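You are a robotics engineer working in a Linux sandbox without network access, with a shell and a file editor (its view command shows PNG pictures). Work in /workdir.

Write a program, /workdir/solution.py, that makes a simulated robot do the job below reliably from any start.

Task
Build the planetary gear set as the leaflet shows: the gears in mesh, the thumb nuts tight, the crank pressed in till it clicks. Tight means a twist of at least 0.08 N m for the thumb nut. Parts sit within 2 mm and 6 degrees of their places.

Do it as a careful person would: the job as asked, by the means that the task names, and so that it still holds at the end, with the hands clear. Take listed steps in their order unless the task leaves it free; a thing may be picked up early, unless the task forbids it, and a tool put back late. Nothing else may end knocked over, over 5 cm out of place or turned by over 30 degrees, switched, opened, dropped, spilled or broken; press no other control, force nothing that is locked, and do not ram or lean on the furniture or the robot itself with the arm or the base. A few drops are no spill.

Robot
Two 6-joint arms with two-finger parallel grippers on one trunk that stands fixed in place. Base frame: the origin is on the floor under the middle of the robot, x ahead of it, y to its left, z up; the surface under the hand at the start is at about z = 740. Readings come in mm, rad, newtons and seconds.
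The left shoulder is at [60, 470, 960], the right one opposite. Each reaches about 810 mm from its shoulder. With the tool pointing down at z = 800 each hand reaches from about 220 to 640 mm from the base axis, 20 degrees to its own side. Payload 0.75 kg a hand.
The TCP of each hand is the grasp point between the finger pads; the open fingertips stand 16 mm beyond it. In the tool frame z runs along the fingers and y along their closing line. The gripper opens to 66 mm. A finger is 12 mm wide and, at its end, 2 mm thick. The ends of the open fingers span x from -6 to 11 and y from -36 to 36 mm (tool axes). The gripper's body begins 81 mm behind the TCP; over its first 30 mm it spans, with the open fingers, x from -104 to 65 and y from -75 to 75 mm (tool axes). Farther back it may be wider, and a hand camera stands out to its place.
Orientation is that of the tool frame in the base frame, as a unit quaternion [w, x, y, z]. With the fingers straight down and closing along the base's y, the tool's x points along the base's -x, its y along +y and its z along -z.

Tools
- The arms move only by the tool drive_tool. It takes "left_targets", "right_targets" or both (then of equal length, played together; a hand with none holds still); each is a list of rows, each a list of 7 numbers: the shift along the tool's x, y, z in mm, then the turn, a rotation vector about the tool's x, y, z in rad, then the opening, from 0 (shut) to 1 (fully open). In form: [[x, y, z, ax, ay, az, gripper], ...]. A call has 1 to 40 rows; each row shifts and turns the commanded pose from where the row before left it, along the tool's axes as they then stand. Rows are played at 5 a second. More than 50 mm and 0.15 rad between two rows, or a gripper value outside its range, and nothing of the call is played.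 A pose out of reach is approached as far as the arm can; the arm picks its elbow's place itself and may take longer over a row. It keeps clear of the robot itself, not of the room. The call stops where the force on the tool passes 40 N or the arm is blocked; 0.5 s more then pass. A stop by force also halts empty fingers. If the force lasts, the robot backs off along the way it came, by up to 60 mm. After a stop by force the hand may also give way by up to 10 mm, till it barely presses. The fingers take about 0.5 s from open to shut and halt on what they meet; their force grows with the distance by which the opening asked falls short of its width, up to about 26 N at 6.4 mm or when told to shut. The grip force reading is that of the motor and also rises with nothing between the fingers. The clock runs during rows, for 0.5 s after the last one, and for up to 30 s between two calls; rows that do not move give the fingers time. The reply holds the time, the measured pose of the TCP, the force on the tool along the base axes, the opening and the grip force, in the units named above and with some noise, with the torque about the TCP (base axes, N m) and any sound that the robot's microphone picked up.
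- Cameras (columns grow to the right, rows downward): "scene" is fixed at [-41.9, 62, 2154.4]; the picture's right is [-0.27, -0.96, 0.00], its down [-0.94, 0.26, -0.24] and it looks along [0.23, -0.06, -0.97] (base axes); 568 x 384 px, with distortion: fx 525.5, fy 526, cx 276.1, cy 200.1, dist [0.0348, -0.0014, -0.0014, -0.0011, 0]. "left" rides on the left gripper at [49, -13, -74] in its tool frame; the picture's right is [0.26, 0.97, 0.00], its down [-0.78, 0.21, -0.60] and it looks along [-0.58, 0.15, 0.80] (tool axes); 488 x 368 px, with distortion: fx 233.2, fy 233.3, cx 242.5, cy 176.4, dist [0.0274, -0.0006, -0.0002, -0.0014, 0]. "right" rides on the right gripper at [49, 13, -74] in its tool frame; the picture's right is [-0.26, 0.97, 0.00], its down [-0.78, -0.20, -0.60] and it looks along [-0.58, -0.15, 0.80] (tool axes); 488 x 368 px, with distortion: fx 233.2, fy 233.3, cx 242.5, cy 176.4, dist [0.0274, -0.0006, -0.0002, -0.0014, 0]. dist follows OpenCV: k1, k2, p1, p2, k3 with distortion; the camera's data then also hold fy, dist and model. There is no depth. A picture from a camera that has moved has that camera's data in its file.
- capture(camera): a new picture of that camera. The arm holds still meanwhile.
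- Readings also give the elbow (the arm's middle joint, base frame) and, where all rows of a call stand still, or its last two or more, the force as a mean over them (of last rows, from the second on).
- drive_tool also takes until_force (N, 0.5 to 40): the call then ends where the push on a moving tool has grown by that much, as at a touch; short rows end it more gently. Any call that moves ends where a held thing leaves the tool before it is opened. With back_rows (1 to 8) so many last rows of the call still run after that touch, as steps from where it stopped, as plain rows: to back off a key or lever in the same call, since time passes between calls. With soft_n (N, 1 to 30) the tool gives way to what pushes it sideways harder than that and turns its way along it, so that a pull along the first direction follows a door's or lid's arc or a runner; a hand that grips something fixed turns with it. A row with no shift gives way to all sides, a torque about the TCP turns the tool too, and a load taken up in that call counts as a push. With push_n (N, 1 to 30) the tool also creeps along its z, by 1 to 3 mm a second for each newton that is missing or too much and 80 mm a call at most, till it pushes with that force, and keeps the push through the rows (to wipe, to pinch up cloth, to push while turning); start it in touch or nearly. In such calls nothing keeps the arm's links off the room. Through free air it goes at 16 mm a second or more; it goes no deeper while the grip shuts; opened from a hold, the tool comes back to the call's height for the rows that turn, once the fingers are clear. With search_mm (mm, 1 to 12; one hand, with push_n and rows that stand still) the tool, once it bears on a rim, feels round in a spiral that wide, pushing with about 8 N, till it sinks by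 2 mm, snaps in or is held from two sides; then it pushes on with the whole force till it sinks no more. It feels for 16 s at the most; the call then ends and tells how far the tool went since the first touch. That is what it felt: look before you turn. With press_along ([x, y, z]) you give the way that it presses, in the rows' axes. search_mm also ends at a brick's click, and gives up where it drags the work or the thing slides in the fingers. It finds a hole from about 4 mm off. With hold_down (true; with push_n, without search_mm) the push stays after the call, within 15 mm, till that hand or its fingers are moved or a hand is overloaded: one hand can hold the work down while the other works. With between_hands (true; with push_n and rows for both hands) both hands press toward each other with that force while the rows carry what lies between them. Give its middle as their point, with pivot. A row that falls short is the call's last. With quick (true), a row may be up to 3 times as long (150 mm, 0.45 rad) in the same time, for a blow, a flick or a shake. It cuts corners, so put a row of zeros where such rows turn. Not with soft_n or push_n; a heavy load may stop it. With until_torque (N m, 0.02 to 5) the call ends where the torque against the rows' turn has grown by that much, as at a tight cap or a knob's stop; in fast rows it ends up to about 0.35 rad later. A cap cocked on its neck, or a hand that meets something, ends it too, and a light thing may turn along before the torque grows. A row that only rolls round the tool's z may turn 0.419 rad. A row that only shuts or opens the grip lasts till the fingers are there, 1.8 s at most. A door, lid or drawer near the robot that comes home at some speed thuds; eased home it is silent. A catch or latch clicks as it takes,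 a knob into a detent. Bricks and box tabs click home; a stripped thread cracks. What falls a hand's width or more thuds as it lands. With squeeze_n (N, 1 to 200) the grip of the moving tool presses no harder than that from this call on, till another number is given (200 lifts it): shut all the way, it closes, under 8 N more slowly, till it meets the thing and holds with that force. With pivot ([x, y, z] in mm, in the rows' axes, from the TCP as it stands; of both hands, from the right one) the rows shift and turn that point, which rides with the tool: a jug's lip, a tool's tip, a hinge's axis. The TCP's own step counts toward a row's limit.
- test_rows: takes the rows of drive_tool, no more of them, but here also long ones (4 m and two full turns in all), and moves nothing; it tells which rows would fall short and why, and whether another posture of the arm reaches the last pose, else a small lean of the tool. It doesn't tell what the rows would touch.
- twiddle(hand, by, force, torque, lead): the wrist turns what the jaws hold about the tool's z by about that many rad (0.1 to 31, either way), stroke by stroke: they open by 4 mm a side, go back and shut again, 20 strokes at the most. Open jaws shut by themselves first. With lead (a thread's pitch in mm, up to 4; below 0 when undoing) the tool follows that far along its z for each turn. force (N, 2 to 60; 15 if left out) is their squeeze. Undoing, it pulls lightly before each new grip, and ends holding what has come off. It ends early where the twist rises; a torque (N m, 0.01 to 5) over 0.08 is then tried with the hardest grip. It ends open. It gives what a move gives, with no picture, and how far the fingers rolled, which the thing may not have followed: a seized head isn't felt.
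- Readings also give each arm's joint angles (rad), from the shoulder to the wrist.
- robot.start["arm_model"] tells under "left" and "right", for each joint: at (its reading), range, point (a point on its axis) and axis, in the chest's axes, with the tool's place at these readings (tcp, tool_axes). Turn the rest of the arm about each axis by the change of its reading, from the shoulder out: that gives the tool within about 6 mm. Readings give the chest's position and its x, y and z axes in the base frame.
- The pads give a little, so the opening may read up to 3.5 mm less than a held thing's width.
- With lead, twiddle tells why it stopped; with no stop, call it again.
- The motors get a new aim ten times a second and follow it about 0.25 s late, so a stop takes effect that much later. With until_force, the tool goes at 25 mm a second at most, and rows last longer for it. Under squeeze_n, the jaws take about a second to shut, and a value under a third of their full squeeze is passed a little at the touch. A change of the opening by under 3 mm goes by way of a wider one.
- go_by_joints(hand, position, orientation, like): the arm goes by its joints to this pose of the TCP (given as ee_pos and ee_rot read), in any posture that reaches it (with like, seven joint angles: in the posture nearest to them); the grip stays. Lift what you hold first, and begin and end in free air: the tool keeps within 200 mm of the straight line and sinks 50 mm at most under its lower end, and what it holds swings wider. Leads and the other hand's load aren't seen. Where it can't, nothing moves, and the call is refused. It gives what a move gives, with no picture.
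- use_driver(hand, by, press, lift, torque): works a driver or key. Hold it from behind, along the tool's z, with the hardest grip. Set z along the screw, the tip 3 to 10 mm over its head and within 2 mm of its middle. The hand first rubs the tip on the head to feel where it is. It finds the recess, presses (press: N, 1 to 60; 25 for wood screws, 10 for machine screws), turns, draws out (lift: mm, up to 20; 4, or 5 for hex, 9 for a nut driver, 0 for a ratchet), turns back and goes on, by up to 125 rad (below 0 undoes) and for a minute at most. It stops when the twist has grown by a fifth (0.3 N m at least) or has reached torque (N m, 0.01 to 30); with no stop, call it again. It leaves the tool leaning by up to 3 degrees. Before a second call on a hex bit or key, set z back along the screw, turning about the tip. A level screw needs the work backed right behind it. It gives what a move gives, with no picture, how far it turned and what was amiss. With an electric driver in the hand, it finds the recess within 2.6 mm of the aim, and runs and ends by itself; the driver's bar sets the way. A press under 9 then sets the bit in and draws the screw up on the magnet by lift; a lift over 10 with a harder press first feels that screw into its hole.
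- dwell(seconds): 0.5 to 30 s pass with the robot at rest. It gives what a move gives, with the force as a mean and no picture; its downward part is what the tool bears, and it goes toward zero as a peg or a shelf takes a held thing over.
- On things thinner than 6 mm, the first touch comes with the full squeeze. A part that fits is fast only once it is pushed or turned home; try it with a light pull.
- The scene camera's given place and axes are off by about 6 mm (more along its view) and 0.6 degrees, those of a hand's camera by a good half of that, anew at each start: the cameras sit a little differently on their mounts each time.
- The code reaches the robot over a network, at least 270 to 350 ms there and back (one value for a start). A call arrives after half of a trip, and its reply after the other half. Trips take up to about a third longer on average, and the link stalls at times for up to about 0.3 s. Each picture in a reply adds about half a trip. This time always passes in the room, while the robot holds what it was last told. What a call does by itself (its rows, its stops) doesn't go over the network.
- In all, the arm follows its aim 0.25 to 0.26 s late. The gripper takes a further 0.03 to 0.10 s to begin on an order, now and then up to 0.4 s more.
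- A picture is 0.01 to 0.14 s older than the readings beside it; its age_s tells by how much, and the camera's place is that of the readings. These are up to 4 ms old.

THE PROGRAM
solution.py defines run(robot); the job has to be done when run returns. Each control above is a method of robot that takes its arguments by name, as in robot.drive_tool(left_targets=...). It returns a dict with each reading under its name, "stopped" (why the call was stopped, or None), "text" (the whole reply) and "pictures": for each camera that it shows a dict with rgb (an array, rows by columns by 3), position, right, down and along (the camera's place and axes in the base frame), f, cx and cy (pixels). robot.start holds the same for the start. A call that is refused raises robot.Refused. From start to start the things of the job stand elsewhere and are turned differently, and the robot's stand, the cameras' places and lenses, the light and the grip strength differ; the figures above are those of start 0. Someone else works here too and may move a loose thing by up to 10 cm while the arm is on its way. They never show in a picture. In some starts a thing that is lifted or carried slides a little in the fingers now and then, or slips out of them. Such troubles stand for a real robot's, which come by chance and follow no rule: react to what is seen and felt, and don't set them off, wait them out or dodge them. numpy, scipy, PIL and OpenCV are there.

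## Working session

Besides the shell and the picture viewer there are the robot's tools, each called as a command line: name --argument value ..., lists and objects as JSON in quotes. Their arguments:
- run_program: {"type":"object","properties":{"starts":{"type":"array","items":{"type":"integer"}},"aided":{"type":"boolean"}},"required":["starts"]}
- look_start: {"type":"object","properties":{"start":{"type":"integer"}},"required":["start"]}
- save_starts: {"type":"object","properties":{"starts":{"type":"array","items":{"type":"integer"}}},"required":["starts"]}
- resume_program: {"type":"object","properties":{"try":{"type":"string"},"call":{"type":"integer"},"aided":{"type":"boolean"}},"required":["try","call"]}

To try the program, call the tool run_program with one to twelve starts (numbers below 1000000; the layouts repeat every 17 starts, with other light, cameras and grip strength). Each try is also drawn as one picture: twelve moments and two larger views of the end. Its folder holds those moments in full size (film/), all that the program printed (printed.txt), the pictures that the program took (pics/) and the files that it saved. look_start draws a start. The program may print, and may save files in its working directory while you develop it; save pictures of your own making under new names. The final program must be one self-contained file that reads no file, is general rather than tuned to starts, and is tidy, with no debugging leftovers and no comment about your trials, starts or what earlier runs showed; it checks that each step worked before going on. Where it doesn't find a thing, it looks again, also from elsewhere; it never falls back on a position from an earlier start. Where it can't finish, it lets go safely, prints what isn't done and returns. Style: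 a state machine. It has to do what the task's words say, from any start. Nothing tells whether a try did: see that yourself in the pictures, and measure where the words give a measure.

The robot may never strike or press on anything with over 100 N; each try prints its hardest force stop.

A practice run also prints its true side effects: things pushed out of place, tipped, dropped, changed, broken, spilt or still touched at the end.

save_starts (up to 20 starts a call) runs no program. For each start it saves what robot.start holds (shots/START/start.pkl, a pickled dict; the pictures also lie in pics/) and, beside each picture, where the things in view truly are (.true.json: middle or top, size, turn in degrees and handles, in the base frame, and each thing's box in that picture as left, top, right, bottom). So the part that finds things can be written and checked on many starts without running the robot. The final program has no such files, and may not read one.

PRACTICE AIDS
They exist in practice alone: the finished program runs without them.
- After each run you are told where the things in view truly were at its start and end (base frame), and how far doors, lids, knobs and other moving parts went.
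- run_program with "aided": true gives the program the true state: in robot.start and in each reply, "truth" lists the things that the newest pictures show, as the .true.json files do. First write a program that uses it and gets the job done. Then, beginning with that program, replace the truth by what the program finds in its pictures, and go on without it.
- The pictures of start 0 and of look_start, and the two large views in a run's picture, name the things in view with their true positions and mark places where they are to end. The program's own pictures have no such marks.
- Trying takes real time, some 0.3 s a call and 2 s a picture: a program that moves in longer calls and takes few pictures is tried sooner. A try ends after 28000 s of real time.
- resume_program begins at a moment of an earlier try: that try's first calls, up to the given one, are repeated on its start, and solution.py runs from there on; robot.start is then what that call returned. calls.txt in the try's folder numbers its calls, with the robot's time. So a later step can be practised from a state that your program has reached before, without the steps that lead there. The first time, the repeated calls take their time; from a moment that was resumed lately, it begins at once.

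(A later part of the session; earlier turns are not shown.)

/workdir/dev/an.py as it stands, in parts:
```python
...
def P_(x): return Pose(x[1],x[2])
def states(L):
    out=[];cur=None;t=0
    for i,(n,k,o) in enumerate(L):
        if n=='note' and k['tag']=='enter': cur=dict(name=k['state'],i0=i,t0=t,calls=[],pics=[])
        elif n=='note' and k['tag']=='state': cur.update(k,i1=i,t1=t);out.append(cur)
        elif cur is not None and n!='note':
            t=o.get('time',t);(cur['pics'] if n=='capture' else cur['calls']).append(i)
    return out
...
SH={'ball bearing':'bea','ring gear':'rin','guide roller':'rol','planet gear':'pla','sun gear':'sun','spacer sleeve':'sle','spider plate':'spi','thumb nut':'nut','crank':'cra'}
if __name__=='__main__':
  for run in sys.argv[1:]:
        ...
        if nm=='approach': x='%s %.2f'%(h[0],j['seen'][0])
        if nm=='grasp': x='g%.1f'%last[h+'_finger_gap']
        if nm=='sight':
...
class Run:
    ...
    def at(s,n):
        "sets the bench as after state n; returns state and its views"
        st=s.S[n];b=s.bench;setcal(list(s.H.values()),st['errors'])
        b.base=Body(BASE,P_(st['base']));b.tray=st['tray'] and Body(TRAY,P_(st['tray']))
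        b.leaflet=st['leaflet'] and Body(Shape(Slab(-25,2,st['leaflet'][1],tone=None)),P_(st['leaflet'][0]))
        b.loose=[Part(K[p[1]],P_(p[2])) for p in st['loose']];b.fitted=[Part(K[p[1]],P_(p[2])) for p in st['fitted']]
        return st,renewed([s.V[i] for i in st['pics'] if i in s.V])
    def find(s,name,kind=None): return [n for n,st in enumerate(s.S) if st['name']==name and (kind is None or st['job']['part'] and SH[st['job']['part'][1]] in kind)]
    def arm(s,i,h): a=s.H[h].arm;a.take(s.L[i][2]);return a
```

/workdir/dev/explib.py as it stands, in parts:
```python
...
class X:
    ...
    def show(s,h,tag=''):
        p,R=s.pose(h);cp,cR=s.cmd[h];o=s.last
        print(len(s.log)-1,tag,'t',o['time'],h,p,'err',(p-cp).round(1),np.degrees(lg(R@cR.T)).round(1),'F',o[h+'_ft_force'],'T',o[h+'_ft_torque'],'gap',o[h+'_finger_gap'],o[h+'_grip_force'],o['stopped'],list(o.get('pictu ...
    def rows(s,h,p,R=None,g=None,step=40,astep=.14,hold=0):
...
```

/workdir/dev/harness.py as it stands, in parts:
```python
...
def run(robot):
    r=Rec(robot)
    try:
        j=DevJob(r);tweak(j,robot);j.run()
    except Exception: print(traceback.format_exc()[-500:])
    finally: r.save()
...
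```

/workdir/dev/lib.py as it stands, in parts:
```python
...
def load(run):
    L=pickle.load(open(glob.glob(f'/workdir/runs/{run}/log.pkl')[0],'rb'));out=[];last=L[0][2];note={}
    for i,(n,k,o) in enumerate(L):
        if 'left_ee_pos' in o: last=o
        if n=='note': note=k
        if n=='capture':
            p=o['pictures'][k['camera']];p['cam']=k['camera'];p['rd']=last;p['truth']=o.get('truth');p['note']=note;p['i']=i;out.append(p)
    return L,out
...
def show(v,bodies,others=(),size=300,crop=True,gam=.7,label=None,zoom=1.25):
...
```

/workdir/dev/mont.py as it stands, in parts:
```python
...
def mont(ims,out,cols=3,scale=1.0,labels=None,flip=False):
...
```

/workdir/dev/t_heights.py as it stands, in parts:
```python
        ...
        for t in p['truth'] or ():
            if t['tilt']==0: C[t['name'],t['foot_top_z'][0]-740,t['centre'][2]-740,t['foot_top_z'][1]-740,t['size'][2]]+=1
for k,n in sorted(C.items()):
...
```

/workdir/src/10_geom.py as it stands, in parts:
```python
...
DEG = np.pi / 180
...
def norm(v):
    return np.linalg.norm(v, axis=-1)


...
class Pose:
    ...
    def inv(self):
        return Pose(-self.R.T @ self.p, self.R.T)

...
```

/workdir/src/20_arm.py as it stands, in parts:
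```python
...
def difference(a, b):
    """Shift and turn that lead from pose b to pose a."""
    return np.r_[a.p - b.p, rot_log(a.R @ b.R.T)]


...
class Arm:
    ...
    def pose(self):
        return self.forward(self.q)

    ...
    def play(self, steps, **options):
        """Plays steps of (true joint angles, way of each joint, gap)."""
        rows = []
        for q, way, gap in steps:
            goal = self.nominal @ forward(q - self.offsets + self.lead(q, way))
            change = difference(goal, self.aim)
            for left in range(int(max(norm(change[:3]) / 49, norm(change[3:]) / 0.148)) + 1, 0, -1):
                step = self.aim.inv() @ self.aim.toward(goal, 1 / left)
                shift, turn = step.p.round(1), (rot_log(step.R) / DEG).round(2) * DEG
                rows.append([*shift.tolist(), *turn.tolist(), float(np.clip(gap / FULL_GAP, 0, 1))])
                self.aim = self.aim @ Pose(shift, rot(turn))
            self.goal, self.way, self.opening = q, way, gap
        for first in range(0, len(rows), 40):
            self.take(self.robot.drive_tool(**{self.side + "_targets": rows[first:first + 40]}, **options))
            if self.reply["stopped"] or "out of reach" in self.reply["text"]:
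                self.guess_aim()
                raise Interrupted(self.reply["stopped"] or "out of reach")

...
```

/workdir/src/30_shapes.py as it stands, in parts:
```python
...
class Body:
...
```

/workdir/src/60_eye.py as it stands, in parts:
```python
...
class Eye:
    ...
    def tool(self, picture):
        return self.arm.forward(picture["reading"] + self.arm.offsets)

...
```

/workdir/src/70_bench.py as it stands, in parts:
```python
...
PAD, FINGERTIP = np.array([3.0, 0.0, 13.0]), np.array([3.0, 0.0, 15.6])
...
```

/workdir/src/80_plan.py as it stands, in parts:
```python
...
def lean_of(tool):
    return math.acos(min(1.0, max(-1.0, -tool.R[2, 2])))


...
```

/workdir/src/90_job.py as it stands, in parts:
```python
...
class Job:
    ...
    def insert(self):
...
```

run_program --starts '[17,19,20,22,23,24,26,27]' --aided true

```text
start 17: the program ran to its end; ended at 567 s after 282 calls; force stops 0; side effects: none; picture: runs/011_start17/film.png
truly, at the start (base frame, mm): gear set base middle [459.0, 47.0, 775.0], turned -92.0 degrees; ball bearing middle [404.0, 352.0, 756.0], turned -90.0 degrees; ball bearing middle [404.0, 307.0, 756.0], turned -90.0 degrees; ball bearing middle [404.0, 262.0, 756.0], turned -90.0 degrees; ball bearing middle [404.0, 217.0, 756.0], turned -90.0 degrees; ring gear middle [465.0, -135.0, 747.0], turned -62.0 degrees; planet gear middle [614.0, -241.0, 751.0], turned -119.0 degrees; spacer sleeve middle [568.0, 167.0, 753.0], turned -58.0 degrees; planet gear middle [326.0, -108.0, 751.0], turned -80.0 degrees; spacer sleeve middle [321.0, 135.0, 753.0], turned -133.0 degrees; planet gear middle [373.0, -341.0, 751.0], turned 29.0 degrees; spacer sleeve middle [288.0, 22.0, 753.0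], turned -159.0 degrees; guide roller middle [226.0, 308.0, 750.0], turned -117.0 degrees; guide roller middle [290.0, 408.0, 750.0], turned 167.0 degrees; guide roller middle [439.0, 443.0, 750.0], turned 20.0 degrees; sun gear middle [242.0, 227.0, 763.0], turned -119.0 degrees
truly, at the end (base frame, mm): gear set base middle [390.0, 40.0, 775.0], turned -86.0 degrees; ball bearing middle [390.0, 40.0, 755.0], turned -71.0 degrees; ball bearing middle [420.0, 43.0, 762.0], turned -116.0 degrees; ball bearing middle [373.0, 65.0, 762.0], turned -119.0 degrees; ball bearing middle [377.0, 13.0, 762.0], turned -115.0 degrees; ring gear middle [390.0, 40.0, 763.0], turned -9.0 degrees; planet gear middle [373.0, 66.0, 769.0], turned -75.0 degrees; spacer sleeve middle [568.0, 167.0, 753.0], turned -58.0 degrees; planet gear middle [376.0, 13.0, 769.0], turned -78.0 degrees; spacer sleeve middle [321.0, 135.0, 753.0], turned -133.0 degrees; planet gear middle [373.0, -341.0, 751.0], turned 29.0 degrees; spacer sleeve middle [288.0, 22.0, 753.0], turned -159.0 degrees; guide roller middle [419.0, 100.0, 770.0], turned -101.0 degrees; guide roller middle [427.0, -14.0, 770.0], turned -98.0 degrees; guide roller middle [324.0, 36.0, 770.0], turned -37.0 degrees; sun gear middle [242.0, 227.0, 763.0], turned -119.0 degrees
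1310, in run
    state = self.enter(state)
  File "solution.py", line 1698, in enter
    try: return Job.enter(s,state)
                ~~~~~~~~~^^^^^^^^^
  File "solution.py", line 1313, in enter
    return state()
  File "solution.py", line 1466, in choose
    self.plan, self.part = min(plans, key=lambda option: option[0].cost if option[0] else np.inf)
                           ~~~^^^^^^^^^^^^^^^^^^^^^^^^^^^^^^^^^^^^^^^^^^^^^^^^^^^^^^^^^^^^^^^^^^^
ValueError: min() iterable argument is empty

start 19: the program ran to its end; ended at 1340 s after 599 calls; force stops 0; side effects: none; picture: runs/011_start19/film.png
truly, at the start (base frame, mm): gear set base middle [534.0, 91.0, 775.0], turned -85.0 degrees; ball bearing middle [504.0, 402.0, 756.0], turned -90.0 degrees; ball bearing middle [504.0, 357.0, 756.0], turned -90.0 degrees; ball bearing middle [504.0, 313.0, 756.0], turned -92.0 degrees; ball bearing middle [504.0, 268.0, 756.0], turned -90.0 degrees; ring gear middle [622.0, -101.0, 747.0], turned -116.0 degrees; planet gear middle [427.0, 269.0, 751.0], turned 20.0 degrees; spacer sleeve middle [669.0, 210.0, 753.0], turned 54.0 degrees; planet gear middle [524.0, -247.0, 751.0], turned 67.0 degrees; spacer sleeve middle [680.0, 130.0, 753.0], turned -133.0 degrees; planet gear middle [459.0, -52.0, 751.0], turned 25.0 degrees; spacer sleeve middle [551.0, 370.0, 759.0], turned 104.0 degrees; guide roller middle [352.0, 162.0, 750.0], turned -170.0 degrees; guide roller middle [391.0, -20.0, 750.0], turned 7.0 degrees; guide roller middle [398.0, 354.0, 750.0], turned -5.0 degrees; sun gear middle [608.0, 214.0, 763.0], turned 48.0 degrees
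truly, at the end (base frame, mm): gear set base middle [392.0, 45.0, 775.0], turned -76.0 degrees; ring gear middle [393.0, 46.0, 763.0], turned -49.0 degrees; planet gear middle [421.0, 53.0, 769.0], turned -5.0 degrees; spacer sleeve middle [371.0, 67.0, 778.0], turned 70.0 degrees; planet gear middle [384.0, 16.0, 769.0], turned 94.0 degrees; spacer sleeve middle [384.0, 16.0, 778.0], turned 135.0 degrees; planet gear middle [371.0, 67.0, 769.0], turned 35.0 degrees; spacer sleeve middle [421.0, 53.0, 778.0], turned 64.0 degrees; guide roller middle [410.0, 108.0, 770.0], turned -171.0 degrees; guide roller middle [329.0, 30.0, 770.0], turned 23.0 degrees; guide roller middle [437.0, -2.0, 770.0], turned -38.0 degrees; sun gear middle [393.0, 45.0, 777.0], turned 29.0 degrees; spider plate middle [400.0, 46.0, 795.0], turned -76.0 degrees; thumb nut middle [372.0, 67.0, 814.0], turned 63.0 degrees; thumb nut middle [422.0, 52.0, 814.0], turned 3.0 degrees; thumb nut middle [384.0, 16.0, 814.0], turned -94.0 degrees
   dropped spacer sleeve 0.52
in go
    self.arm.follow(up + onward, gap, gentle=True, keep=len(up) + 2 * bool(up))
    ~~~~~~~~~~~~~~~^^^^^^^^^^^^^^^^^^^^^^^^^^^^^^^^^^^^^^^^^^^^^^^^^^^^^^^^^^^^
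  File "solution.py", line 255, in follow
    self.play([(path[0], 0.8 * steps[0][1], steps[0][2])] * gentle + steps)
    ~~~~~~~~~^^^^^^^^^^^^^^^^^^^^^^^^^^^^^^^^^^^^^^^^^^^^^^^^^^^^^^^^^^^^^^
  File "solution.py", line 240, in play
    raise Interrupted(self.reply["stopped"] or "out of reach")
<run_path>.Interrupted: out of reach

start 20: the program ran to its end; ended at 1133 s after 457 calls; force stops 0; side effects: none; picture: runs/011_start20/film.png
truly, at the start (base frame, mm): gear set base middle [388.0, 29.0, 775.0], turned -96.0 degrees; ball bearing middle [306.0, 321.0, 756.0], turned -90.0 degrees; ball bearing middle [306.0, 276.0, 756.0], turned -90.0 degrees; ball bearing middle [306.0, 231.0, 756.0], turned -90.0 degrees; ball bearing middle [306.0, 186.0, 756.0], turned -90.0 degrees; ring gear middle [418.0, -140.0, 747.0], turned -175.0 degrees; planet gear middle [245.0, -154.0, 751.0], turned 72.0 degrees; spacer sleeve middle [530.0, 229.0, 753.0], turned 91.0 degrees; planet gear middle [405.0, -306.0, 751.0], turned 31.0 degrees; spacer sleeve middle [516.0, -22.0, 753.0], turned 99.0 degrees; planet gear middle [315.0, -326.0, 751.0], turned 151.0 degrees; spacer sleeve middle [273.0, 380.0, 753.0], turned 109.0 degrees; guide roller middle [465.0, 171.0, 750.0], turned -78.0 degrees; guide roller middle [249.0, 271.0, 750.0], turned -83.0 degrees; guide roller middle [225.0, 342.0, 750.0], turned -175.0 degrees; sun gear middle [500.0, 320.0, 763.0], turned -49.0 degrees
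truly, at the end (base frame, mm): gear set base middle [385.0, 35.0, 775.0], turned -98.0 degrees; ball bearing middle [385.0, 36.0, 755.0], turned 174.0 degrees; ring gear middle [385.0, 35.0, 763.0], turned 142.0 degrees; planet gear middle [374.0, 63.0, 769.0], turned -18.0 degrees; planet gear middle [415.0, 31.0, 778.0], turned -19.0 degrees; spacer sleeve middle [366.0, 12.0, 778.0], turned 96.0 degrees; planet gear middle [366.0, 12.0, 769.0], turned -174.0 degrees; guide roller middle [425.0, 87.0, 770.0], turned -87.0 degrees; guide roller middle [320.0, 44.0, 770.0], turned -102.0 degrees; guide roller middle [409.0, -26.0, 770.0], turned -58.0 degrees; sun gear middle [385.0, 36.0, 775.0], turned -71.0 degrees; spider plate middle [392.0, 35.0, 795.0], turned -98.0 degrees; thumb nut middle [366.0, 12.0, 814.0], turned -56.0 degrees; thumb nut middle [414.0, 31.0, 814.0], turned 31.0 degrees; thumb nut middle [373.0, 63.0, 814.0], turned -20.0 degrees; crank middle [438.0, 275.0, 751.0], turned 74.0 degrees
in go
    self.arm.follow(up + onward, gap, gentle=True, keep=len(up) + 2 * bool(up))
    ~~~~~~~~~~~~~~~^^^^^^^^^^^^^^^^^^^^^^^^^^^^^^^^^^^^^^^^^^^^^^^^^^^^^^^^^^^^
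  File "solution.py", line 255, in follow
    self.play([(path[0], 0.8 * steps[0][1], steps[0][2])] * gentle + steps)
    ~~~~~~~~~^^^^^^^^^^^^^^^^^^^^^^^^^^^^^^^^^^^^^^^^^^^^^^^^^^^^^^^^^^^^^^
  File "solution.py", line 240, in play
    raise Interrupted(self.reply["stopped"] or "out of reach")
<run_path>.Interrupted: out of reach

start 22: the program ran to its end; ended at 1351 s after 608 calls; force stops 0; side effects: none; picture: runs/011_start22/film.png
truly, at the start (base frame, mm): gear set base middle [435.0, 86.0, 775.0], turned -84.0 degrees; ball bearing middle [404.0, 352.0, 756.0], turned -90.0 degrees; ball bearing middle [404.0, 307.0, 756.0], turned -90.0 degrees; ball bearing middle [404.0, 262.0, 756.0], turned -90.0 degrees; ball bearing middle [404.0, 217.0, 756.0], turned -90.0 degrees; ring gear middle [506.0, -115.0, 747.0], turned 60.0 degrees; planet gear middle [291.0, 208.0, 751.0], turned -98.0 degrees; spacer sleeve middle [323.0, 381.0, 753.0], turned 35.0 degrees; planet gear middle [427.0, -298.0, 751.0], turned 50.0 degrees; spacer sleeve middle [594.0, 280.0, 753.0], turned 100.0 degrees; planet gear middle [277.0, -215.0, 751.0], turned 36.0 degrees; spacer sleeve middle [250.0, 292.0, 753.0], turned -177.0 degrees; guide roller middle [577.0, 177.0, 750.0], turned 116.0 degrees; guide roller middle [218.0, 384.0, 750.0], turned 86.0 degrees; guide roller middle [451.0, 447.0, 750.0], turned 98.0 degrees; sun gear middle [567.0, 51.0, 763.0], turned -140.0 degrees
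truly, at the end (base frame, mm): gear set base middle [389.0, 45.0, 775.0], turned -86.0 degrees; ring gear middle [389.0, 44.0, 763.0], turned 94.0 degrees; planet gear middle [420.0, 48.0, 769.0], turned -90.0 degrees; spacer sleeve middle [372.0, 70.0, 778.0], turned -7.0 degrees; planet gear middle [372.0, 70.0, 769.0], turned 176.0 degrees; spacer sleeve middle [419.0, 47.0, 778.0], turned 146.0 degrees; planet gear middle [376.0, 17.0, 769.0], turned 75.0 degrees; spacer sleeve middle [376.0, 18.0, 778.0], turned 105.0 degrees; guide roller middle [324.0, 40.0, 770.0], turned 118.0 degrees; guide roller middle [418.0, 104.0, 770.0], turned -26.0 degrees; sun gear middle [396.0, 35.0, 775.0], turned -146.0 degrees; spider plate middle [385.0, 51.0, 795.0], turned 34.0 degrees; thumb nut middle [376.0, 18.0, 814.0], turned -102.0 degrees; thumb nut middle [373.0, 70.0, 814.0], turned 135.0 degrees; thumb nut middle [419.0, 47.0, 814.0], turned -153.0 degrees; crank middle [376.0, 54.0, 820.0], turned 144.0 degrees
in go
    self.arm.follow(up + onward, gap, gentle=True, keep=len(up) + 2 * bool(up))
    ~~~~~~~~~~~~~~~^^^^^^^^^^^^^^^^^^^^^^^^^^^^^^^^^^^^^^^^^^^^^^^^^^^^^^^^^^^^
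  File "solution.py", line 255, in follow
    self.play([(path[0], 0.8 * steps[0][1], steps[0][2])] * gentle + steps)
    ~~~~~~~~~^^^^^^^^^^^^^^^^^^^^^^^^^^^^^^^^^^^^^^^^^^^^^^^^^^^^^^^^^^^^^^
  File "solution.py", line 240, in play
    raise Interrupted(self.reply["stopped"] or "out of reach")
<run_path>.Interrupted: out of reach

start 23: the program ran to its end; ended at 878 s after 439 calls; force stops 0; side effects: gs nut0 is still touched; gs nut0 does not stay where it was left; gs sleeve2 does not stay where it was left; gs roller1 does not stay where it was left; gs roller0 does not stay where it was left; gs planet1 does not stay where it was left; picture: runs/011_start23/film.png
truly, at the start (base frame, mm): gear set base middle [414.0, 2.0, 775.0], turned -87.0 degrees; ball bearing middle [461.0, 281.0, 756.0], turned -76.0 degrees; ball bearing middle [473.0, 238.0, 756.0], turned -76.0 degrees; ball bearing middle [484.0, 194.0, 756.0], turned -76.0 degrees; ball bearing middle [495.0, 151.0, 756.0], turned -76.0 degrees; ring gear middle [483.0, -186.0, 747.0], turned 144.0 degrees; planet gear middle [283.0, -168.0, 751.0], turned -144.0 degrees; spacer sleeve middle [348.0, 376.0, 753.0], turned 40.0 degrees; planet gear middle [250.0, -72.0, 751.0], turned 151.0 degrees; spacer sleeve middle [296.0, 58.0, 753.0], turned -154.0 degrees; planet gear middle [337.0, -278.0, 751.0], turned 16.0 degrees; spacer sleeve middle [392.0, 357.0, 753.0], turned -54.0 degrees; guide roller middle [298.0, 330.0, 750.0], turned 148.0 degrees; guide roller middle [585.0, -2.0, 750.0], turned -152.0 degrees; guide roller middle [243.0, 57.0, 750.0], turned 108.0 degrees; sun gear middle [238.0, 169.0, 763.0], turned -45.0 degrees
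truly, at the end (base frame, mm): gear set base middle [391.0, 45.0, 778.0], turned -88.0 degrees; ball bearing middle [392.0, 44.0, 757.0], turned -88.0 degrees; ring gear middle [391.0, 44.0, 765.0], turned 135.0 degrees; planet gear middle [375.0, 69.0, 771.0], turned 145.0 degrees; planet gear middle [421.0, 46.0, 773.0], turned -176.0 degrees; planet gear middle [377.0, 18.0, 771.0], turned 44.0 degrees; spacer sleeve middle [421.0, 46.0, 781.0], turned -78.0 degrees; guide roller middle [426.0, -11.0, 773.0], turned -110.0 degrees; guide roller middle [326.0, 42.0, 770.0], turned 48.0 degrees; sun gear middle [391.0, 44.0, 778.0], turned -17.0 degrees; spider plate middle [398.0, 45.0, 798.0], turned -87.0 degrees; thumb nut middle [420.0, 46.0, 817.0], turned -129.0 degrees; thumb nut middle [530.0, -73.0, 747.0], turned 0.0 degrees; thumb nut middle [373.0, -224.0, 747.0], turned 83.0 degrees; crank middle [622.0, 302.0, 750.0], turned 164.0 degrees; peg board middle [526.0, 228.0, 764.0], turned -76.0 degrees
~~~~~~~~~~~~~~~^^^^^^^^^^^^^^^^^^^^^^^^^^^^^^^^^^^^^^^^^^^^^^^^^^^^^^^^^^^^
  File "solution.py", line 255, in follow
    self.play([(path[0], 0.8 * steps[0][1], steps[0][2])] * gentle + steps)
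    ~~~~~~~~~^^^^^^^^^^^^^^^^^^^^^^^^^^^^^^^^^^^^^^^^^^^^^^^^^^^^^^^^^^^^^^
  File "solution.py", line 240, in play
    raise Interrupted(self.reply["stopped"] or "out of reach")
<run_path>.Interrupted: stopped in row 7 (left hand): the held thing left the tool; the commanded pose is now the measured one

start 24: the program ran to its end; ended at 1296 s after 554 calls; force stops 0; side effects: none; picture: runs/011_start24/film.png
truly, at the start (base frame, mm): gear set base middle [424.0, 100.0, 775.0], turned -90.0 degrees; ball bearing middle [377.0, 399.0, 756.0], turned -90.0 degrees; ball bearing middle [377.0, 354.0, 756.0], turned -90.0 degrees; ball bearing middle [376.0, 309.0, 756.0], turned -90.0 degrees; ball bearing middle [376.0, 264.0, 756.0], turned -90.0 degrees; ring gear middle [552.0, -96.0, 747.0], turned 4.0 degrees; planet gear middle [350.0, -71.0, 751.0], turned -171.0 degrees; spacer sleeve middle [577.0, 225.0, 753.0], turned 78.0 degrees; planet gear middle [398.0, -170.0, 751.0], turned 70.0 degrees; spacer sleeve middle [550.0, 310.0, 753.0], turned 49.0 degrees; planet gear middle [334.0, -208.0, 751.0], turned 90.0 degrees; spacer sleeve middle [421.0, 345.0, 759.0], turned 134.0 degrees; guide roller middle [538.0, 159.0, 750.0], turned 73.0 degrees; guide roller middle [478.0, 462.0, 750.0], turned -152.0 degrees; guide roller middle [225.0, 408.0, 750.0], turned 89.0 degrees; sun gear middle [549.0, 358.0, 763.0], turned 124.0 degrees
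truly, at the end (base frame, mm): gear set base middle [382.0, 49.0, 775.0], turned -91.0 degrees; ring gear middle [383.0, 49.0, 763.0], turned 24.0 degrees; planet gear middle [368.0, 75.0, 769.0], turned 177.0 degrees; guide roller middle [317.0, 50.0, 770.0], turned 141.0 degrees; guide roller middle [416.0, 105.0, 770.0], turned 59.0 degrees; thumb nut middle [367.0, 23.0, 814.0], turned -69.0 degrees; thumb nut middle [503.0, 52.0, 747.0], turned -87.0 degrees; crank middle [274.0, 200.0, 750.0], turned 134.0 degrees; peg board middle [425.0, 331.0, 764.0], turned -90.0 degrees; leaflet middle [735.0, 219.0, 873.0], turned -88.0 degrees
~~~~~~~~~~~~~~^^^^^^^^^^^^^^^^^^^^^^^^^^^^^^^^^^^^^^^^^^^^^^^^^^^^^^^^^^^^
  File "solution.py", line 255, in follow
    self.play([(path[0], 0.8 * steps[0][1], steps[0][2])] * gentle + steps)
    ~~~~~~~~~^^^^^^^^^^^^^^^^^^^^^^^^^^^^^^^^^^^^^^^^^^^^^^^^^^^^^^^^^^^^^^
  File "solution.py", line 240, in play
    raise Interrupted(self.reply["stopped"] or "out of reach")
<run_path>.Interrupted: stopped in row 12 (left hand): the held thing left the tool; the commanded pose is now the measured one

start 26: the program ran to its end; ended at 1310 s after 530 calls; force stops 0; side effects: none; picture: runs/011_start26/film.png
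truly, at the start (base frame, mm): gear set base middle [421.0, -80.0, 775.0], turned -92.0 degrees; ball bearing middle [405.0, 252.0, 756.0], turned -91.0 degrees; ball bearing middle [404.0, 207.0, 756.0], turned -90.0 degrees; ball bearing middle [404.0, 162.0, 756.0], turned -90.0 degrees; ball bearing middle [404.0, 117.0, 756.0], turned -90.0 degrees; ring gear middle [484.0, -293.0, 747.0], turned -132.0 degrees; spacer sleeve middle [599.0, 12.0, 753.0], turned -22.0 degrees; planet gear middle [567.0, -474.0, 751.0], turned -102.0 degrees; spacer sleeve middle [347.0, 42.0, 753.0], turned -9.0 degrees; planet gear middle [322.0, -332.0, 751.0], turned -60.0 degrees; spacer sleeve middle [263.0, 162.0, 753.0], turned -154.0 degrees; guide roller middle [257.0, -92.0, 750.0], turned -52.0 degrees; guide roller middle [520.0, 308.0, 750.0], turned 126.0 degrees; guide roller middle [278.0, 53.0, 750.0], turned 143.0 degrees; sun gear middle [594.0, 228.0, 763.0], turned 5.0 degrees; spider plate middle [570.0, -132.0, 744.0], turned -78.0 degrees
truly, at the end (base frame, mm): gear set base middle [388.0, -47.0, 775.0], turned -88.0 degrees; ball bearing middle [388.0, -47.0, 755.0], turned -45.0 degrees; ring gear middle [388.0, -47.0, 763.0], turned -49.0 degrees; planet gear middle [418.0, -46.0, 769.0], turned -65.0 degrees; spacer sleeve middle [372.0, -22.0, 778.0], turned 9.0 degrees; planet gear middle [373.0, -22.0, 769.0], turned -83.0 degrees; spacer sleeve middle [418.0, -46.0, 778.0], turned -92.0 degrees; guide roller middle [423.0, -103.0, 770.0], turned -62.0 degrees; guide roller middle [419.0, 10.0, 770.0], turned 92.0 degrees; guide roller middle [323.0, -50.0, 770.0], turned 138.0 degrees; sun gear middle [388.0, -47.0, 775.0], turned -34.0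 degrees; spider plate middle [396.0, -48.0, 795.0], turned -88.0 degrees; thumb nut middle [374.0, -74.0, 814.0], turned 5.0 degrees; thumb nut middle [372.0, -22.0, 815.0], turned -6.0 degrees; thumb nut middle [418.0, -46.0, 814.0], turned 14.0 degrees; crank middle [354.0, 280.0, 750.0], turned -33.0 degrees
in go
    self.arm.follow(up + onward, gap, gentle=True, keep=len(up) + 2 * bool(up))
    ~~~~~~~~~~~~~~~^^^^^^^^^^^^^^^^^^^^^^^^^^^^^^^^^^^^^^^^^^^^^^^^^^^^^^^^^^^^
  File "solution.py", line 255, in follow
    self.play([(path[0], 0.8 * steps[0][1], steps[0][2])] * gentle + steps)
    ~~~~~~~~~^^^^^^^^^^^^^^^^^^^^^^^^^^^^^^^^^^^^^^^^^^^^^^^^^^^^^^^^^^^^^^
  File "solution.py", line 240, in play
    raise Interrupted(self.reply["stopped"] or "out of reach")
<run_path>.Interrupted: out of reach

start 27: the program ran to its end; ended at 1332 s after 568 calls; force stops 0; side effects: none; picture: runs/011_start27/film.png
truly, at the start (base frame, mm): gear set base middle [488.0, 24.0, 775.0], turned 97.0 degrees; ball bearing middle [383.0, 301.0, 756.0], turned -89.0 degrees; ball bearing middle [383.0, 256.0, 756.0], turned -89.0 degrees; ball bearing middle [384.0, 211.0, 756.0], turned -89.0 degrees; ball bearing middle [384.0, 166.0, 756.0], turned -89.0 degrees; ring gear middle [512.0, -157.0, 747.0], turned 114.0 degrees; planet gear middle [273.0, -358.0, 751.0], turned -134.0 degrees; spacer sleeve middle [327.0, 85.0, 753.0], turned 139.0 degrees; planet gear middle [260.0, -99.0, 751.0], turned 4.0 degrees; spacer sleeve middle [561.0, 151.0, 753.0], turned -106.0 degrees; planet gear middle [423.0, -354.0, 751.0], turned 107.0 degrees; spacer sleeve middle [334.0, -57.0, 753.0], turned 167.0 degrees; guide roller middle [285.0, 320.0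, 750.0], turned -159.0 degrees; guide roller middle [404.0, 363.0, 750.0], turned 34.0 degrees; guide roller middle [482.0, 398.0, 750.0], turned 172.0 degrees; sun gear middle [265.0, 202.0, 763.0], turned 169.0 degrees
truly, at the end (base frame, mm): gear set base middle [367.0, 46.0, 775.0], turned 89.0 degrees; ball bearing middle [367.0, 47.0, 755.0], turned -1.0 degrees; ring gear middle [367.0, 46.0, 763.0], turned 46.0 degrees; planet gear middle [381.0, 20.0, 769.0], turned -2.0 degrees; spacer sleeve middle [383.0, 72.0, 778.0], turned 148.0 degrees; planet gear middle [383.0, 72.0, 769.0], turned 56.0 degrees; planet gear middle [337.0, 47.0, 769.0], turned 136.0 degrees; spacer sleeve middle [337.0, 47.0, 778.0], turned 153.0 degrees; guide roller middle [433.0, 45.0, 770.0], turned 87.0 degrees; guide roller middle [333.0, -9.0, 770.0], turned -10.0 degrees; guide roller middle [336.0, 104.0, 770.0], turned 111.0 degrees; sun gear middle [367.0, 47.0, 776.0], turned 165.0 degrees; spider plate middle [371.0, 40.0, 795.0], turned -151.0 degrees; thumb nut middle [337.0, 47.0, 814.0], turned 22.0 degrees; thumb nut middle [431.0, -23.0, 752.0], turned 40.0 degrees; thumb nut middle [383.0, 72.0, 814.0], turned -135.0 degrees
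in go
    self.arm.follow(up + onward, gap, gentle=True, keep=len(up) + 2 * bool(up))
    ~~~~~~~~~~~~~~~^^^^^^^^^^^^^^^^^^^^^^^^^^^^^^^^^^^^^^^^^^^^^^^^^^^^^^^^^^^^
  File "solution.py", line 255, in follow
    self.play([(path[0], 0.8 * steps[0][1], steps[0][2])] * gentle + steps)
    ~~~~~~~~~^^^^^^^^^^^^^^^^^^^^^^^^^^^^^^^^^^^^^^^^^^^^^^^^^^^^^^^^^^^^^^
  File "solution.py", line 240, in play
    raise Interrupted(self.reply["stopped"] or "out of reach")
<run_path>.Interrupted: out of reach
```

```bash
cd /workdir && sed -i 's/except Exception: print(traceback.format_exc()\[-500:\])/except Exception as e: r.note("crash",text=traceback.format_exc());print("CRASH",repr(e)[:80])/' dev/harness.py && cat > dev/brief.py <<'EOF'
import sys; sys.path.insert(0,'dev')
from an import *
for run in sys.argv[1:]:
    L,P=load(run);S=states(L);o=[]
    for n,s in enumerate(S):
        j=s['job'];nm=s['name']
        if nm=='insert' and j['part'][1]!='thumb nut':
            d=j['reached']-s['step'][0][3];o.append(SH[j['part'][1]][:2]+('P%d'%j['pecks'])*(j['pecks']>0)+('w%d'%j['wiggles'])*(j['wiggles']>0)+('%+.0f'%d)*int(abs(d)>1.4)+('#%d'%n)*(j['pecks']>0 or j['wiggles']>1))
        elif nm in('look_around','screw','set_down','slide_base','press'): o.append(nm[:5].upper()+'#%d'%n)
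    print(run,*o,'END',nm,n)
EOF
export OMP_NUM_THREADS=1; python dev/brief.py 011_start{17,19,20,22,23,24,26,27}
cat > dev/t_nut.py <<'EOF'
import sys; sys.path.insert(0,'dev')
from an import *
np.set_printoptions(precision=1,suppress=True,linewidth=200,sign=' ')
def extra(o): return ' | '.join(l for l in o['text'].split('\n') if not l.startswith(('time','left_','right_','chest','left joints','right joints')))
if __name__=='__main__':
 for run in sys.argv[1:]:
  R=Run(run)
  for n in R.find('screw'):
    st,_=R.at(n);hold=P_(st['hold']);T=P_(st['job']['target']);h=st['job']['hand'];t=st['t0'];print(run,n,h)
    for i in R.S[n-1]['calls'][-1:]+st['calls']:
        a=R.arm(i,h);p=a.pose@hold;o=R.L[i][2];print('  %3.0f'%(o['time']-t),p.p-T.p,(a.pose.R[:2,2]/DEG),o[h+'_finger_gap'],extra(o)[:230]);t=o['time']
EOF
python dev/t_nut.py 011_start{19,27}
```

```text
011_start17 SLIDE#4 be be be be+3 riw1 ro ro ro plw3#75 pl END choose 86
011_start19 SET_D#8 SET_D#14 SET_D#20 SLIDE#22 bew1 be be be+4 riw1 ro ro ro pl pl pl suw1 sl slw1 slw1 sp SCREW#158 SET_D#166 SCREW#173 SET_D#181 SCREW#188 SET_D#196 crw2+3#202 PRESS#204 END finish 207
011_start20 be be be be+3 riw2#41 row2+12#49 ro row3#65 pl pl pl su sl sl sl sp SET_D#137 SCREW#144 SET_D#152 SCREW#159 SET_D#167 SCREW#174 END inspect 176
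011_start22 SLIDE#4 be be bew1 be+3 riP1w3#43 row2#51 ro ro pl pl pl suP1w6+4#99 sl sl sl LOOK_#128 spw2+9#134 SCREW#143 SCREW#152 SET_D#160 SCREW#167 cr PRESS#177 END finish 180
011_start23 SLIDE#4 be be be be+3 ri ro ro ro pl plw1-2 pl su sl sl LOOK_#120 sl sp SCREW#143 END inspect 145
011_start24 SLIDE#4 be be be be+4 riw1 ro ro row1 pl pl pl su sl sl sl sp SCREW#140 SET_D#148 SCREW#155 SET_D#163 SCREW#170 SET_D#178 END carry 182
011_start26 SLIDE#4 be be be be+4 riw1 ro ro ro pl plw3+6#83 pl su sl sl slw1 sp SET_D#139 SCREW#146 SET_D#154 SCREW#161 SET_D#169 SCREW#176 END inspect 178
011_start27 SET_D#8 SLIDE#10 be be be be+3 ri ro ro ro pl pl pl su sl sl LOOK_#126 sl sp SET_D#148 SCREW#155 SET_D#163 SCREW#170 SET_D#178 SCREW#185 SET_D#193 crw4+2#199 PRESS#201 END finish 204
011_start19 158 left
    0 [ 0.3 -0.3 14. ] [ 0.5 -1.1] 22.8 
    1 [-0.3 -0.2  9.2] [ 0.5 -1.1] 22.8 
   60 [ 2.3 -0.8 -4. ] [ 0.9 -0. ] 65.8 fingers rolled: 2.845 | strokes: 5
011_start19 173 left
    0 [  0.1   0.3  12.6] [ 2.2 -2.3] 22.0 
    2 [ 0.2  0.2  7.8] [ 2.2 -2.2] 22.0 
   47 [-2.7 -4.2 -5.4] [ 3.  -0.8] 65.5 fingers rolled: 1.414 | strokes: 2 | stopped: the twist at the wrist rose to the torque asked for
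011_start19 188 left
    0 [ 0.1 -0.1 12.6] [-0.7 -2.2] 22.0 
    2 [ 0.3 -0.4  8. ] [-0.5 -2.3] 22.4 
   16 [-1.4 -0.9  8.1] [-1.3 -2.4] 35.7 fingers rolled: 1.047 | strokes: 2 | stopped: the twist at the wrist rose to the torque asked for
   20 [-2.   0.9  8.9] [-1.2 -1.7] 36.4 fingers rolled: 0.663 | strokes: 2 | stopped: the twist at the wrist rose to the torque asked for
   34 [-4.4  2.2  6.9] [-1.1 -0.8] 23.4 fingers rolled: 0.262 | strokes: 3 | stopped: the arm has no room for the strokes
011_start27 155 left
    0 [ 0.3 -0.4 12.3] [-0.2 -0.2] 22.3 
    1 [ 0.2 -0.3  9.7] [-0.2 -0.1] 22.3 
   31 [-0.3  1.8  6.4] [-0.1  0.2] 23.2 fingers rolled: 3.368 | strokes: 5 | stopped: the arm has no room for the strokes
   60 [ 6.8  4.5 -3.1] [ 1.1  1. ] 65.5 fingers rolled: 0.035 | strokes: 2
011_start27 170 left
    0 [-0.3  0.5 12. ] [-0.4 -0.6] 22.8 
    1 [-0.3  0.6  7. ] [-0.3 -0.7] 23.0 
   36 [-2.6  3.4  9.3] [-0.3  0.6] 22.8 fingers rolled: 2.845 | strokes: 5 | stopped: the arm has no room for the strokes
   83 [-4.4 -0.5 -5.9] [ 0.7  1.3] 66.0 fingers rolled: 0.017 | strokes: 3 | stopped: the twist at the wrist rose to the torque asked for
011_start27 185 left
    0 [ 0.  -0.3 13.8] [ 1.  -2.3] 22.3 
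    2 [-0.3  0.2  9.2] [ 1.1 -2.5] 22.3 
   19 [ 0.8 -3.3  7.8] [ 0.9 -1.9] 0.0 fingers rolled: 0.454 | strokes: 1 | stopped: the grip shut on nothing
    3 [ 0.2 -3.3  7.5] [ 0.8 -2. ] 0.0 fingers rolled: 0.0 | strokes: 0 | stopped: the jaws are shut, and hold nothing
    3 [ 0.  -3.1  7.3] [ 0.8 -1.9] 0.0 fingers rolled: 0.0 | strokes: 0 | stopped: the jaws are shut, and hold nothing
```

```bash
cd /workdir && export OMP_NUM_THREADS=1; python dev/t_nut.py 011_start{23,24} | cut -c1-150; cat > /tmp/a.py <<'EOF'
import sys; sys.path.insert(0,'dev')
from t_nut import *
ims=[]
for run in '011_start19','011_start22','011_start27':
    R=Run(run);n=R.find('insert','cra')[0];st,_=R.at(n);hold=P_(st['hold']);T=P_(st['job']['target']);h=st['job']['hand'];print(run)
    for i in st['calls'][-4:]: print('  ins',(R.arm(i,h).pose@hold).p-T.p,extra(R.L[i][2]))
    st,_=R.at(n+2);h=st['job']['hand']
    for i in st['calls'][-10:]: o=R.L[i][2];print('  prs',R.arm(i,h).pose(FINGERTIP)-T([0,0,42]),o[h+'_ft_force'],extra(o))
    for m in n-1,n+1,n+2,n+3,n+5:
        for v in R.at(m)[1][:1]:
            ims.append(bgr(v.picture,gam=.7));print('  ',m,[(t['name'][:3],t['foot_top_z'],t['tilt'],t['yaw']) for t in v.picture['truth'] if t['name'][:3] in('cra','sun','thu')])
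    while len(ims)%5: ims.append(ims[0]*0)
    print(extra([o for n,k,o in R.L if n=='drive_tool'][-1]))
mont(ims,'v/a.png',5,.75)
EOF
python /tmp/a.py
```

```text
011_start23 143 left
    0 [  0.6   0.1  12.1] [-0.3  0.3] 22.2 
    1 [ 0.3  0.7  7.5] [-0.3  0.3] 22.2 
   49 [ -4.2  -3.2 -19.4] [-0.7  1.2] 33.0 fingers rolled: 2.007 | strokes: 3 | stopped: the grip shut on nothing
011_start24 140 left
    0 [  0.2   0.4  12.9] [-0.3  0.1] 22.8 
    1 [ 0.  -0.3  8.1] [-0.3  0.2] 22.8 
   33 [-1.7  2.4  8.2] [-0.2  0.9] 22.8 fingers rolled: 4.102 | strokes: 5 | stopped: the arm has no room for the strokes
   60 [ -1.7   3.2 -16. ] [-0.   2.4] 19.4 fingers rolled: 0.035 | strokes: 2 | stopped: the grip shut on nothing
011_start24 155 left
    0 [-0.1  0.  12.5] [-0.7 -1. ] 22.0 
    1 [-0.  -1.2  8.1] [-0.6 -1.3] 22.4 
   29 [-1.6 -0.1  7.5] [-0.5 -0.5] 22.8 fingers rolled: 2.496 | strokes: 5 | stopped: the arm has no room for the strokes
   32 [-2.7  1.4  4.9] [ 0.1  0.4] 23.2 fingers rolled: 0.052 | strokes: 3 | stopped: the arm has no room for the strokes
   65 [-1.   0.2 -5.2] [ 1.3  1.1] 65.7 fingers rolled: 0.052 | strokes: 3
011_start24 170 left
    0 [  0.4   0.3  12.6] [-0.9 -0.6] 22.0 
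    2 [ 1.1 -0.3 10.8] [-0.6 -0.8] 22.0 
   55 [ 2.7  0.7 -1.9] [-0.5  1. ] 0.0 fingers rolled: 2.618 | strokes: 2 | stopped: the grip shut on nothing
011_start19
  ins [ 1.9 -0.1  6.2] 
  ins [ 1.8 -0.6  2.8] 
  ins [ 1.  -0.8  2.6] 
  ins [ 1.8 -1.5  2.7] 
  prs [ 1.  -0.9  2.5] [1.4, -1.0, 6.0] 
  prs [ 1.  -0.9  2.5] [-0.7, 0.4, 2.2] 
  prs [ 1.1 -1.   2.4] [1.7, -2.1, 5.5] 
  prs [ 1.3 -1.   1.8] [1.1, 0.4, 9.4] heard: snap
  prs [ 1.4 -0.9  2. ] [5.8, -8.0, 15.0] 
  prs [ 1.6 -1.1  1.9] [3.0, -4.8, 16.8] 
  prs [ 1.8 -1.2  1.8] [6.1, -7.9, 20.8] 
  prs [ 2.  -1.5  1.9] [6.7, -8.5, 25.6] 
  prs [ 2.1 -1.6  1.8] [4.3, -5.0, 27.0] 
  prs [ 2.1 -1.7  2.4] [0.8, -0.8, 0.7] 
   201 [('sun', [752.0, 799.0], 0, 27.0)]
   203 [('sun', [752.0, 799.0], 1, 29.0)]
   204 [('sun', [752.0, 799.0], 0, 29.0)]
   205 [('sun', [753.0, 801.0], 3, 29.0)]
   207 [('sun', [753.0, 801.0], 3, 29.0)]
left hand out of reach, approached as far as the arm can: row 3 (row 3: the arm can't take that pose from this posture; short by 5.0 mm and 0.035 rad)
011_start22
  ins [-0.1 -1.6 15.2] 
  ins [-0.5 -0.8 12.9] 
  ins [-1.  -1.   4.2] 
  ins [-0.9 -1.2 -0.2] 
  prs [ 0.9  0.7  0.8] [-1.3, 1.9, 4.3] 
  prs [ 1.1  0.9  0.7] [0.4, -1.9, 1.9] 
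  prs [ 1.4  1.   0.5] [5.4, -7.9, 9.2] 
  prs [ 1.4  1.2  0.5] [-5.0, 4.7, 7.9] 
  prs [ 1.6  1.2  0.4] [0.7, -1.6, 13.4] 
  prs [ 1.7  1.2  0.3] [0.3, -0.6, 16.1] 
  prs [ 1.8  1.3  0.2] [6.3, -8.1, 20.8] 
  prs [ 1.8  1.4  0.2] [-2.2, 0.5, 22.8] 
  prs [ 1.9  1.4  0.1] [6.0, -6.7, 29.0] 
  prs [ 1.7  1.5  0.7] [5.2, -5.8, -0.1] 
   174 [('sun', [755.0, 795.0], 84, -146.0)]
   176 [('sun', [755.0, 795.0], 84, -146.0)]
   177 [('sun', [755.0, 795.0], 84, -146.0)]
   178 [('sun', [755.0, 795.0], 84, -146.0)]
   180 [('sun', [755.0, 795.0], 84, -146.0)]
left hand out of reach, approached as far as the arm can: row 5 (row 5: the arm can't take that pose from this posture; short by 25.0 mm and 0.105 rad)
011_start27
  ins [ 2.  -1.8  1.5] 
  ins [ 1.8 -1.6  1.5] 
  ins [ 3.9  0.   1.5] 
  ins [ 5.4  0.3  1.8] 
  prs [ 0.6 -1.1  1. ] [2.3, -3.8, 5.2] 
  prs [ 0.  -0.7  0.9] [-0.2, 0.6, 2.1] 
  prs [ 0.2 -0.8  0.7] [0.8, -1.5, 5.7] 
  prs [-0.7 -0.4  0.3] [-0.3, 0.7, 6.6] 
  prs [-1.6 -0.4  0.1] [3.6, -4.3, 11.9] 
  prs [ -7.9   6.7 -18. ] [1.9, -1.6, 2.7] 
  prs [-12.1   9.2 -29.4] [3.4, -4.9, 12.7] 
  prs [-12.1   8.9 -29.8] [4.3, -5.5, 25.0] 
  prs [-11.9   8.9 -29.9] [5.0, -5.9, 31.6] 
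  prs [-11.9   8.6 -29.3] [-4.7, 6.5, 0.1] 
   198 [('sun', [752.0, 799.0], 0, 168.0)]
   200 [('sun', [752.0, 799.0], 0, 168.0)]
   201 [('sun', [752.0, 799.0], 0, 168.0)]
   202 [('sun', [752.0, 799.0], 0, 165.0)]
   204 [('sun', [752.0, 799.0], 0, 165.0)]
left hand out of reach, approached as far as the arm can: row 40 (row 40: joint 4 at its end (1 is at the shoulder); short by 8.0 mm and 0.052 rad)
```

View /workdir/v/a.png

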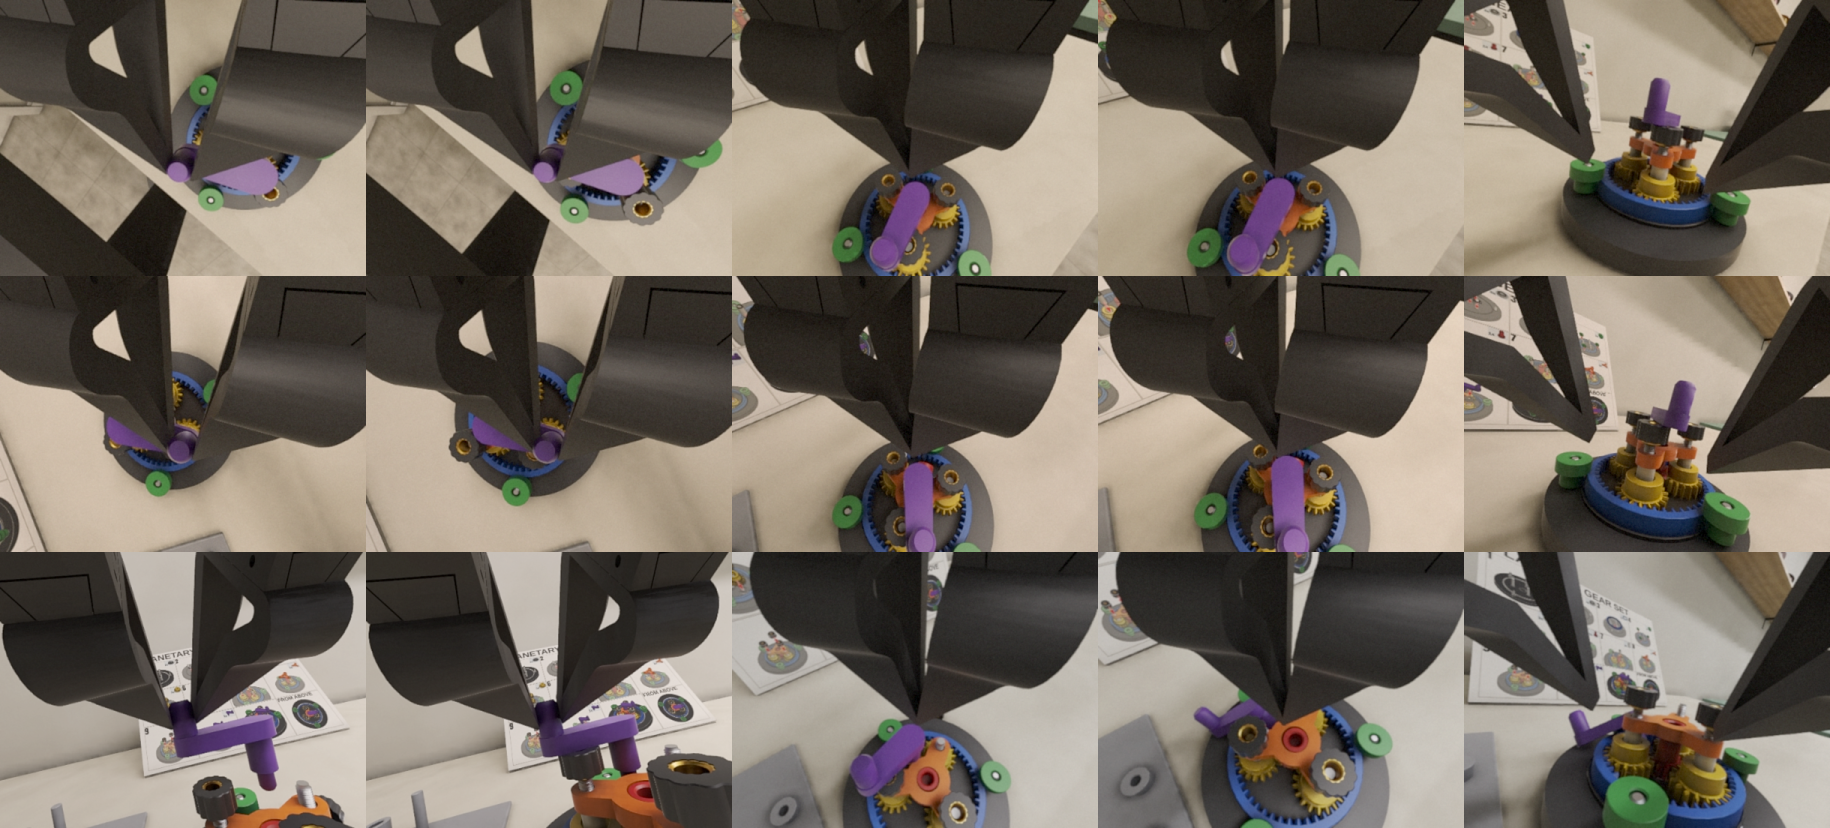

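```bash
cd /workdir
export OMP_NUM_THREADS=1; cat > dev/t_one.py <<'EOF'
"details of insertions: run:state ..."
import sys; sys.path.insert(0,'dev')
from t_nut import *
ims=[]
for a in sys.argv[1:]:
    run,n=a.split(':');n=int(n);R=Run(run);st,_=R.at(n);hold=P_(st['hold']);T=P_(st['job']['target']);h=st['job']['hand'];k=K[st['job']['part'][1]];print(a,k.name,h,'lean %.0f'%(lean_of(T@hold.inv())/DEG))
    for i in st['calls']:
        d=difference(R.arm(i,h).pose@hold,T);o=R.L[i][2];r=len(R.L[i][1].get(h+'_targets',[]))
        if r>1 or len(R.L[i+1][1].get(h+'_targets',[]))>1: print('  ',r,d[:3],d[3:]/DEG,o[h+'_finger_gap'],extra(o)[:80])
    for m in n-1,n+1,n+2:
        s2,V=R.at(m)
        for v in V[:1]:
            b=Body(k.shape,v.tool@hold if m<n+2 else T);ims.append(show(v,[b],size=400,zoom=2,label=a))
            tb=np.array([t['centre'] for t in v.picture['truth'] if 'base' in t['name']][0])-[0,0,35]
            c=[(np.array(t['centre'])-tb-(b.middle-R.bench.base.pose.p),t['tilt']) for t in v.picture['truth'] if t['name']==k.name]
            if c: print('   true-est',s2['name'],*min(c,key=lambda x:norm(x[0])))
mont(ims,'v/a.png',3)
EOF
python dev/t_one.py 011_start22:99 011_start20:73 011_start26:83
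```

```text
011_start22:99 sun gear left lean 29
   8 [ 1.5 -0.4 15.2] [-0.1 -0.1  0. ] 16.4 
   1 [ 1.4 -0.1 13.9] [-0.2 -0.3  0.2] 16.4 
   6 [ 3.3 -2.7 14.1] [-1.  -0.5  0.5] 16.6 
   14 [ 2.7 -7.3 12.1] [-1.  -0.8 -0.2] 16.6 
   14 [ 2.5 -8.4 11.7] [-1.2 -1.1 -0.5] 16.6 
   8 [-0.1 -1.7 12.6] [-0.  -0.3 -0.4] 16.6 
   1 [ 1.2 -0.1 13.4] [-0.2  0.   0. ] 16.6 
   6 [ 1.3 -1.6 12.4] [-0.4 -0.1  0.2] 16.6 
   14 [ 3.7 -5.4  8.7] [-0.9 -0.3  0. ] 16.6 
   14 [ 4.5 -5.6  8.3] [-0.8 -0.5 -0.1] 16.6 
   5 [ 5.2 -9.1  6.6] [-1.5 -0.8  0.2] 16.6 
   14 [  5.1 -13.7   3.6] [-1.7 -1.  -0.5] 16.6 
   14 [  5.2 -14.    3.6] [-1.7 -1.1 -0.5] 16.6 
   true-est sight [ 0.1 -2.3 -2.9] 1
   true-est release [-2.7  9.3  1.2] 27
   true-est inspect [ 1.8 -4.8  5.3] 31
011_start20:73 planet gear right lean 10
   10 [-1.  -2.1 14.3] [-0.4  0.3  0.2] 26.2 
   1 [ 0.  -0.1 12.4] [-0.1 -0.2  0.3] 26.2 
   4 [-1.  -1.   4.5] [-0.3  0.   0.3] 26.2 
   4 [-0.8 -0.6  0.1] [-0.1 -0.1  0.2] 26.2 
   true-est sight [ 0.1  0.3  0.2] 0
   true-est release [ 0.1  0.1  0.5] 2
   true-est inspect [-1.  -0.5 -1.9] 0
011_start26:83 planet gear right lean 0
   8 [ 0.5 -0.4 13.5] [ 0.1 -0.1 -0.1] 26.7 
   1 [  0.5   0.1  13. ] [ 0.1 -0.1 -0.1] 26.7 
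   4 [  1.7   1.3  11.7] [ 0.4 -0.4 -0.1] 26.7 
   14 [-0.2  0.8  8.6] [ 0.2 -0.2 -0.5] 26.7 
   5 [-0.3  1.2  8.5] [ 0.3 -0.2 -0.3] 26.7 
   14 [-0.4  2.4  8.2] [ 0.4 -0.5 -0.9] 26.6 
   14 [ 0.9  3.4  6.4] [ 0.7 -0.7 -1. ] 26.2 
   true-est sight [-0.1 -0.3  0.1] 0
   true-est release [-0.8 -0.1  1.3] 4
   true-est inspect [-0.  -0.6 -0.6] 0
```

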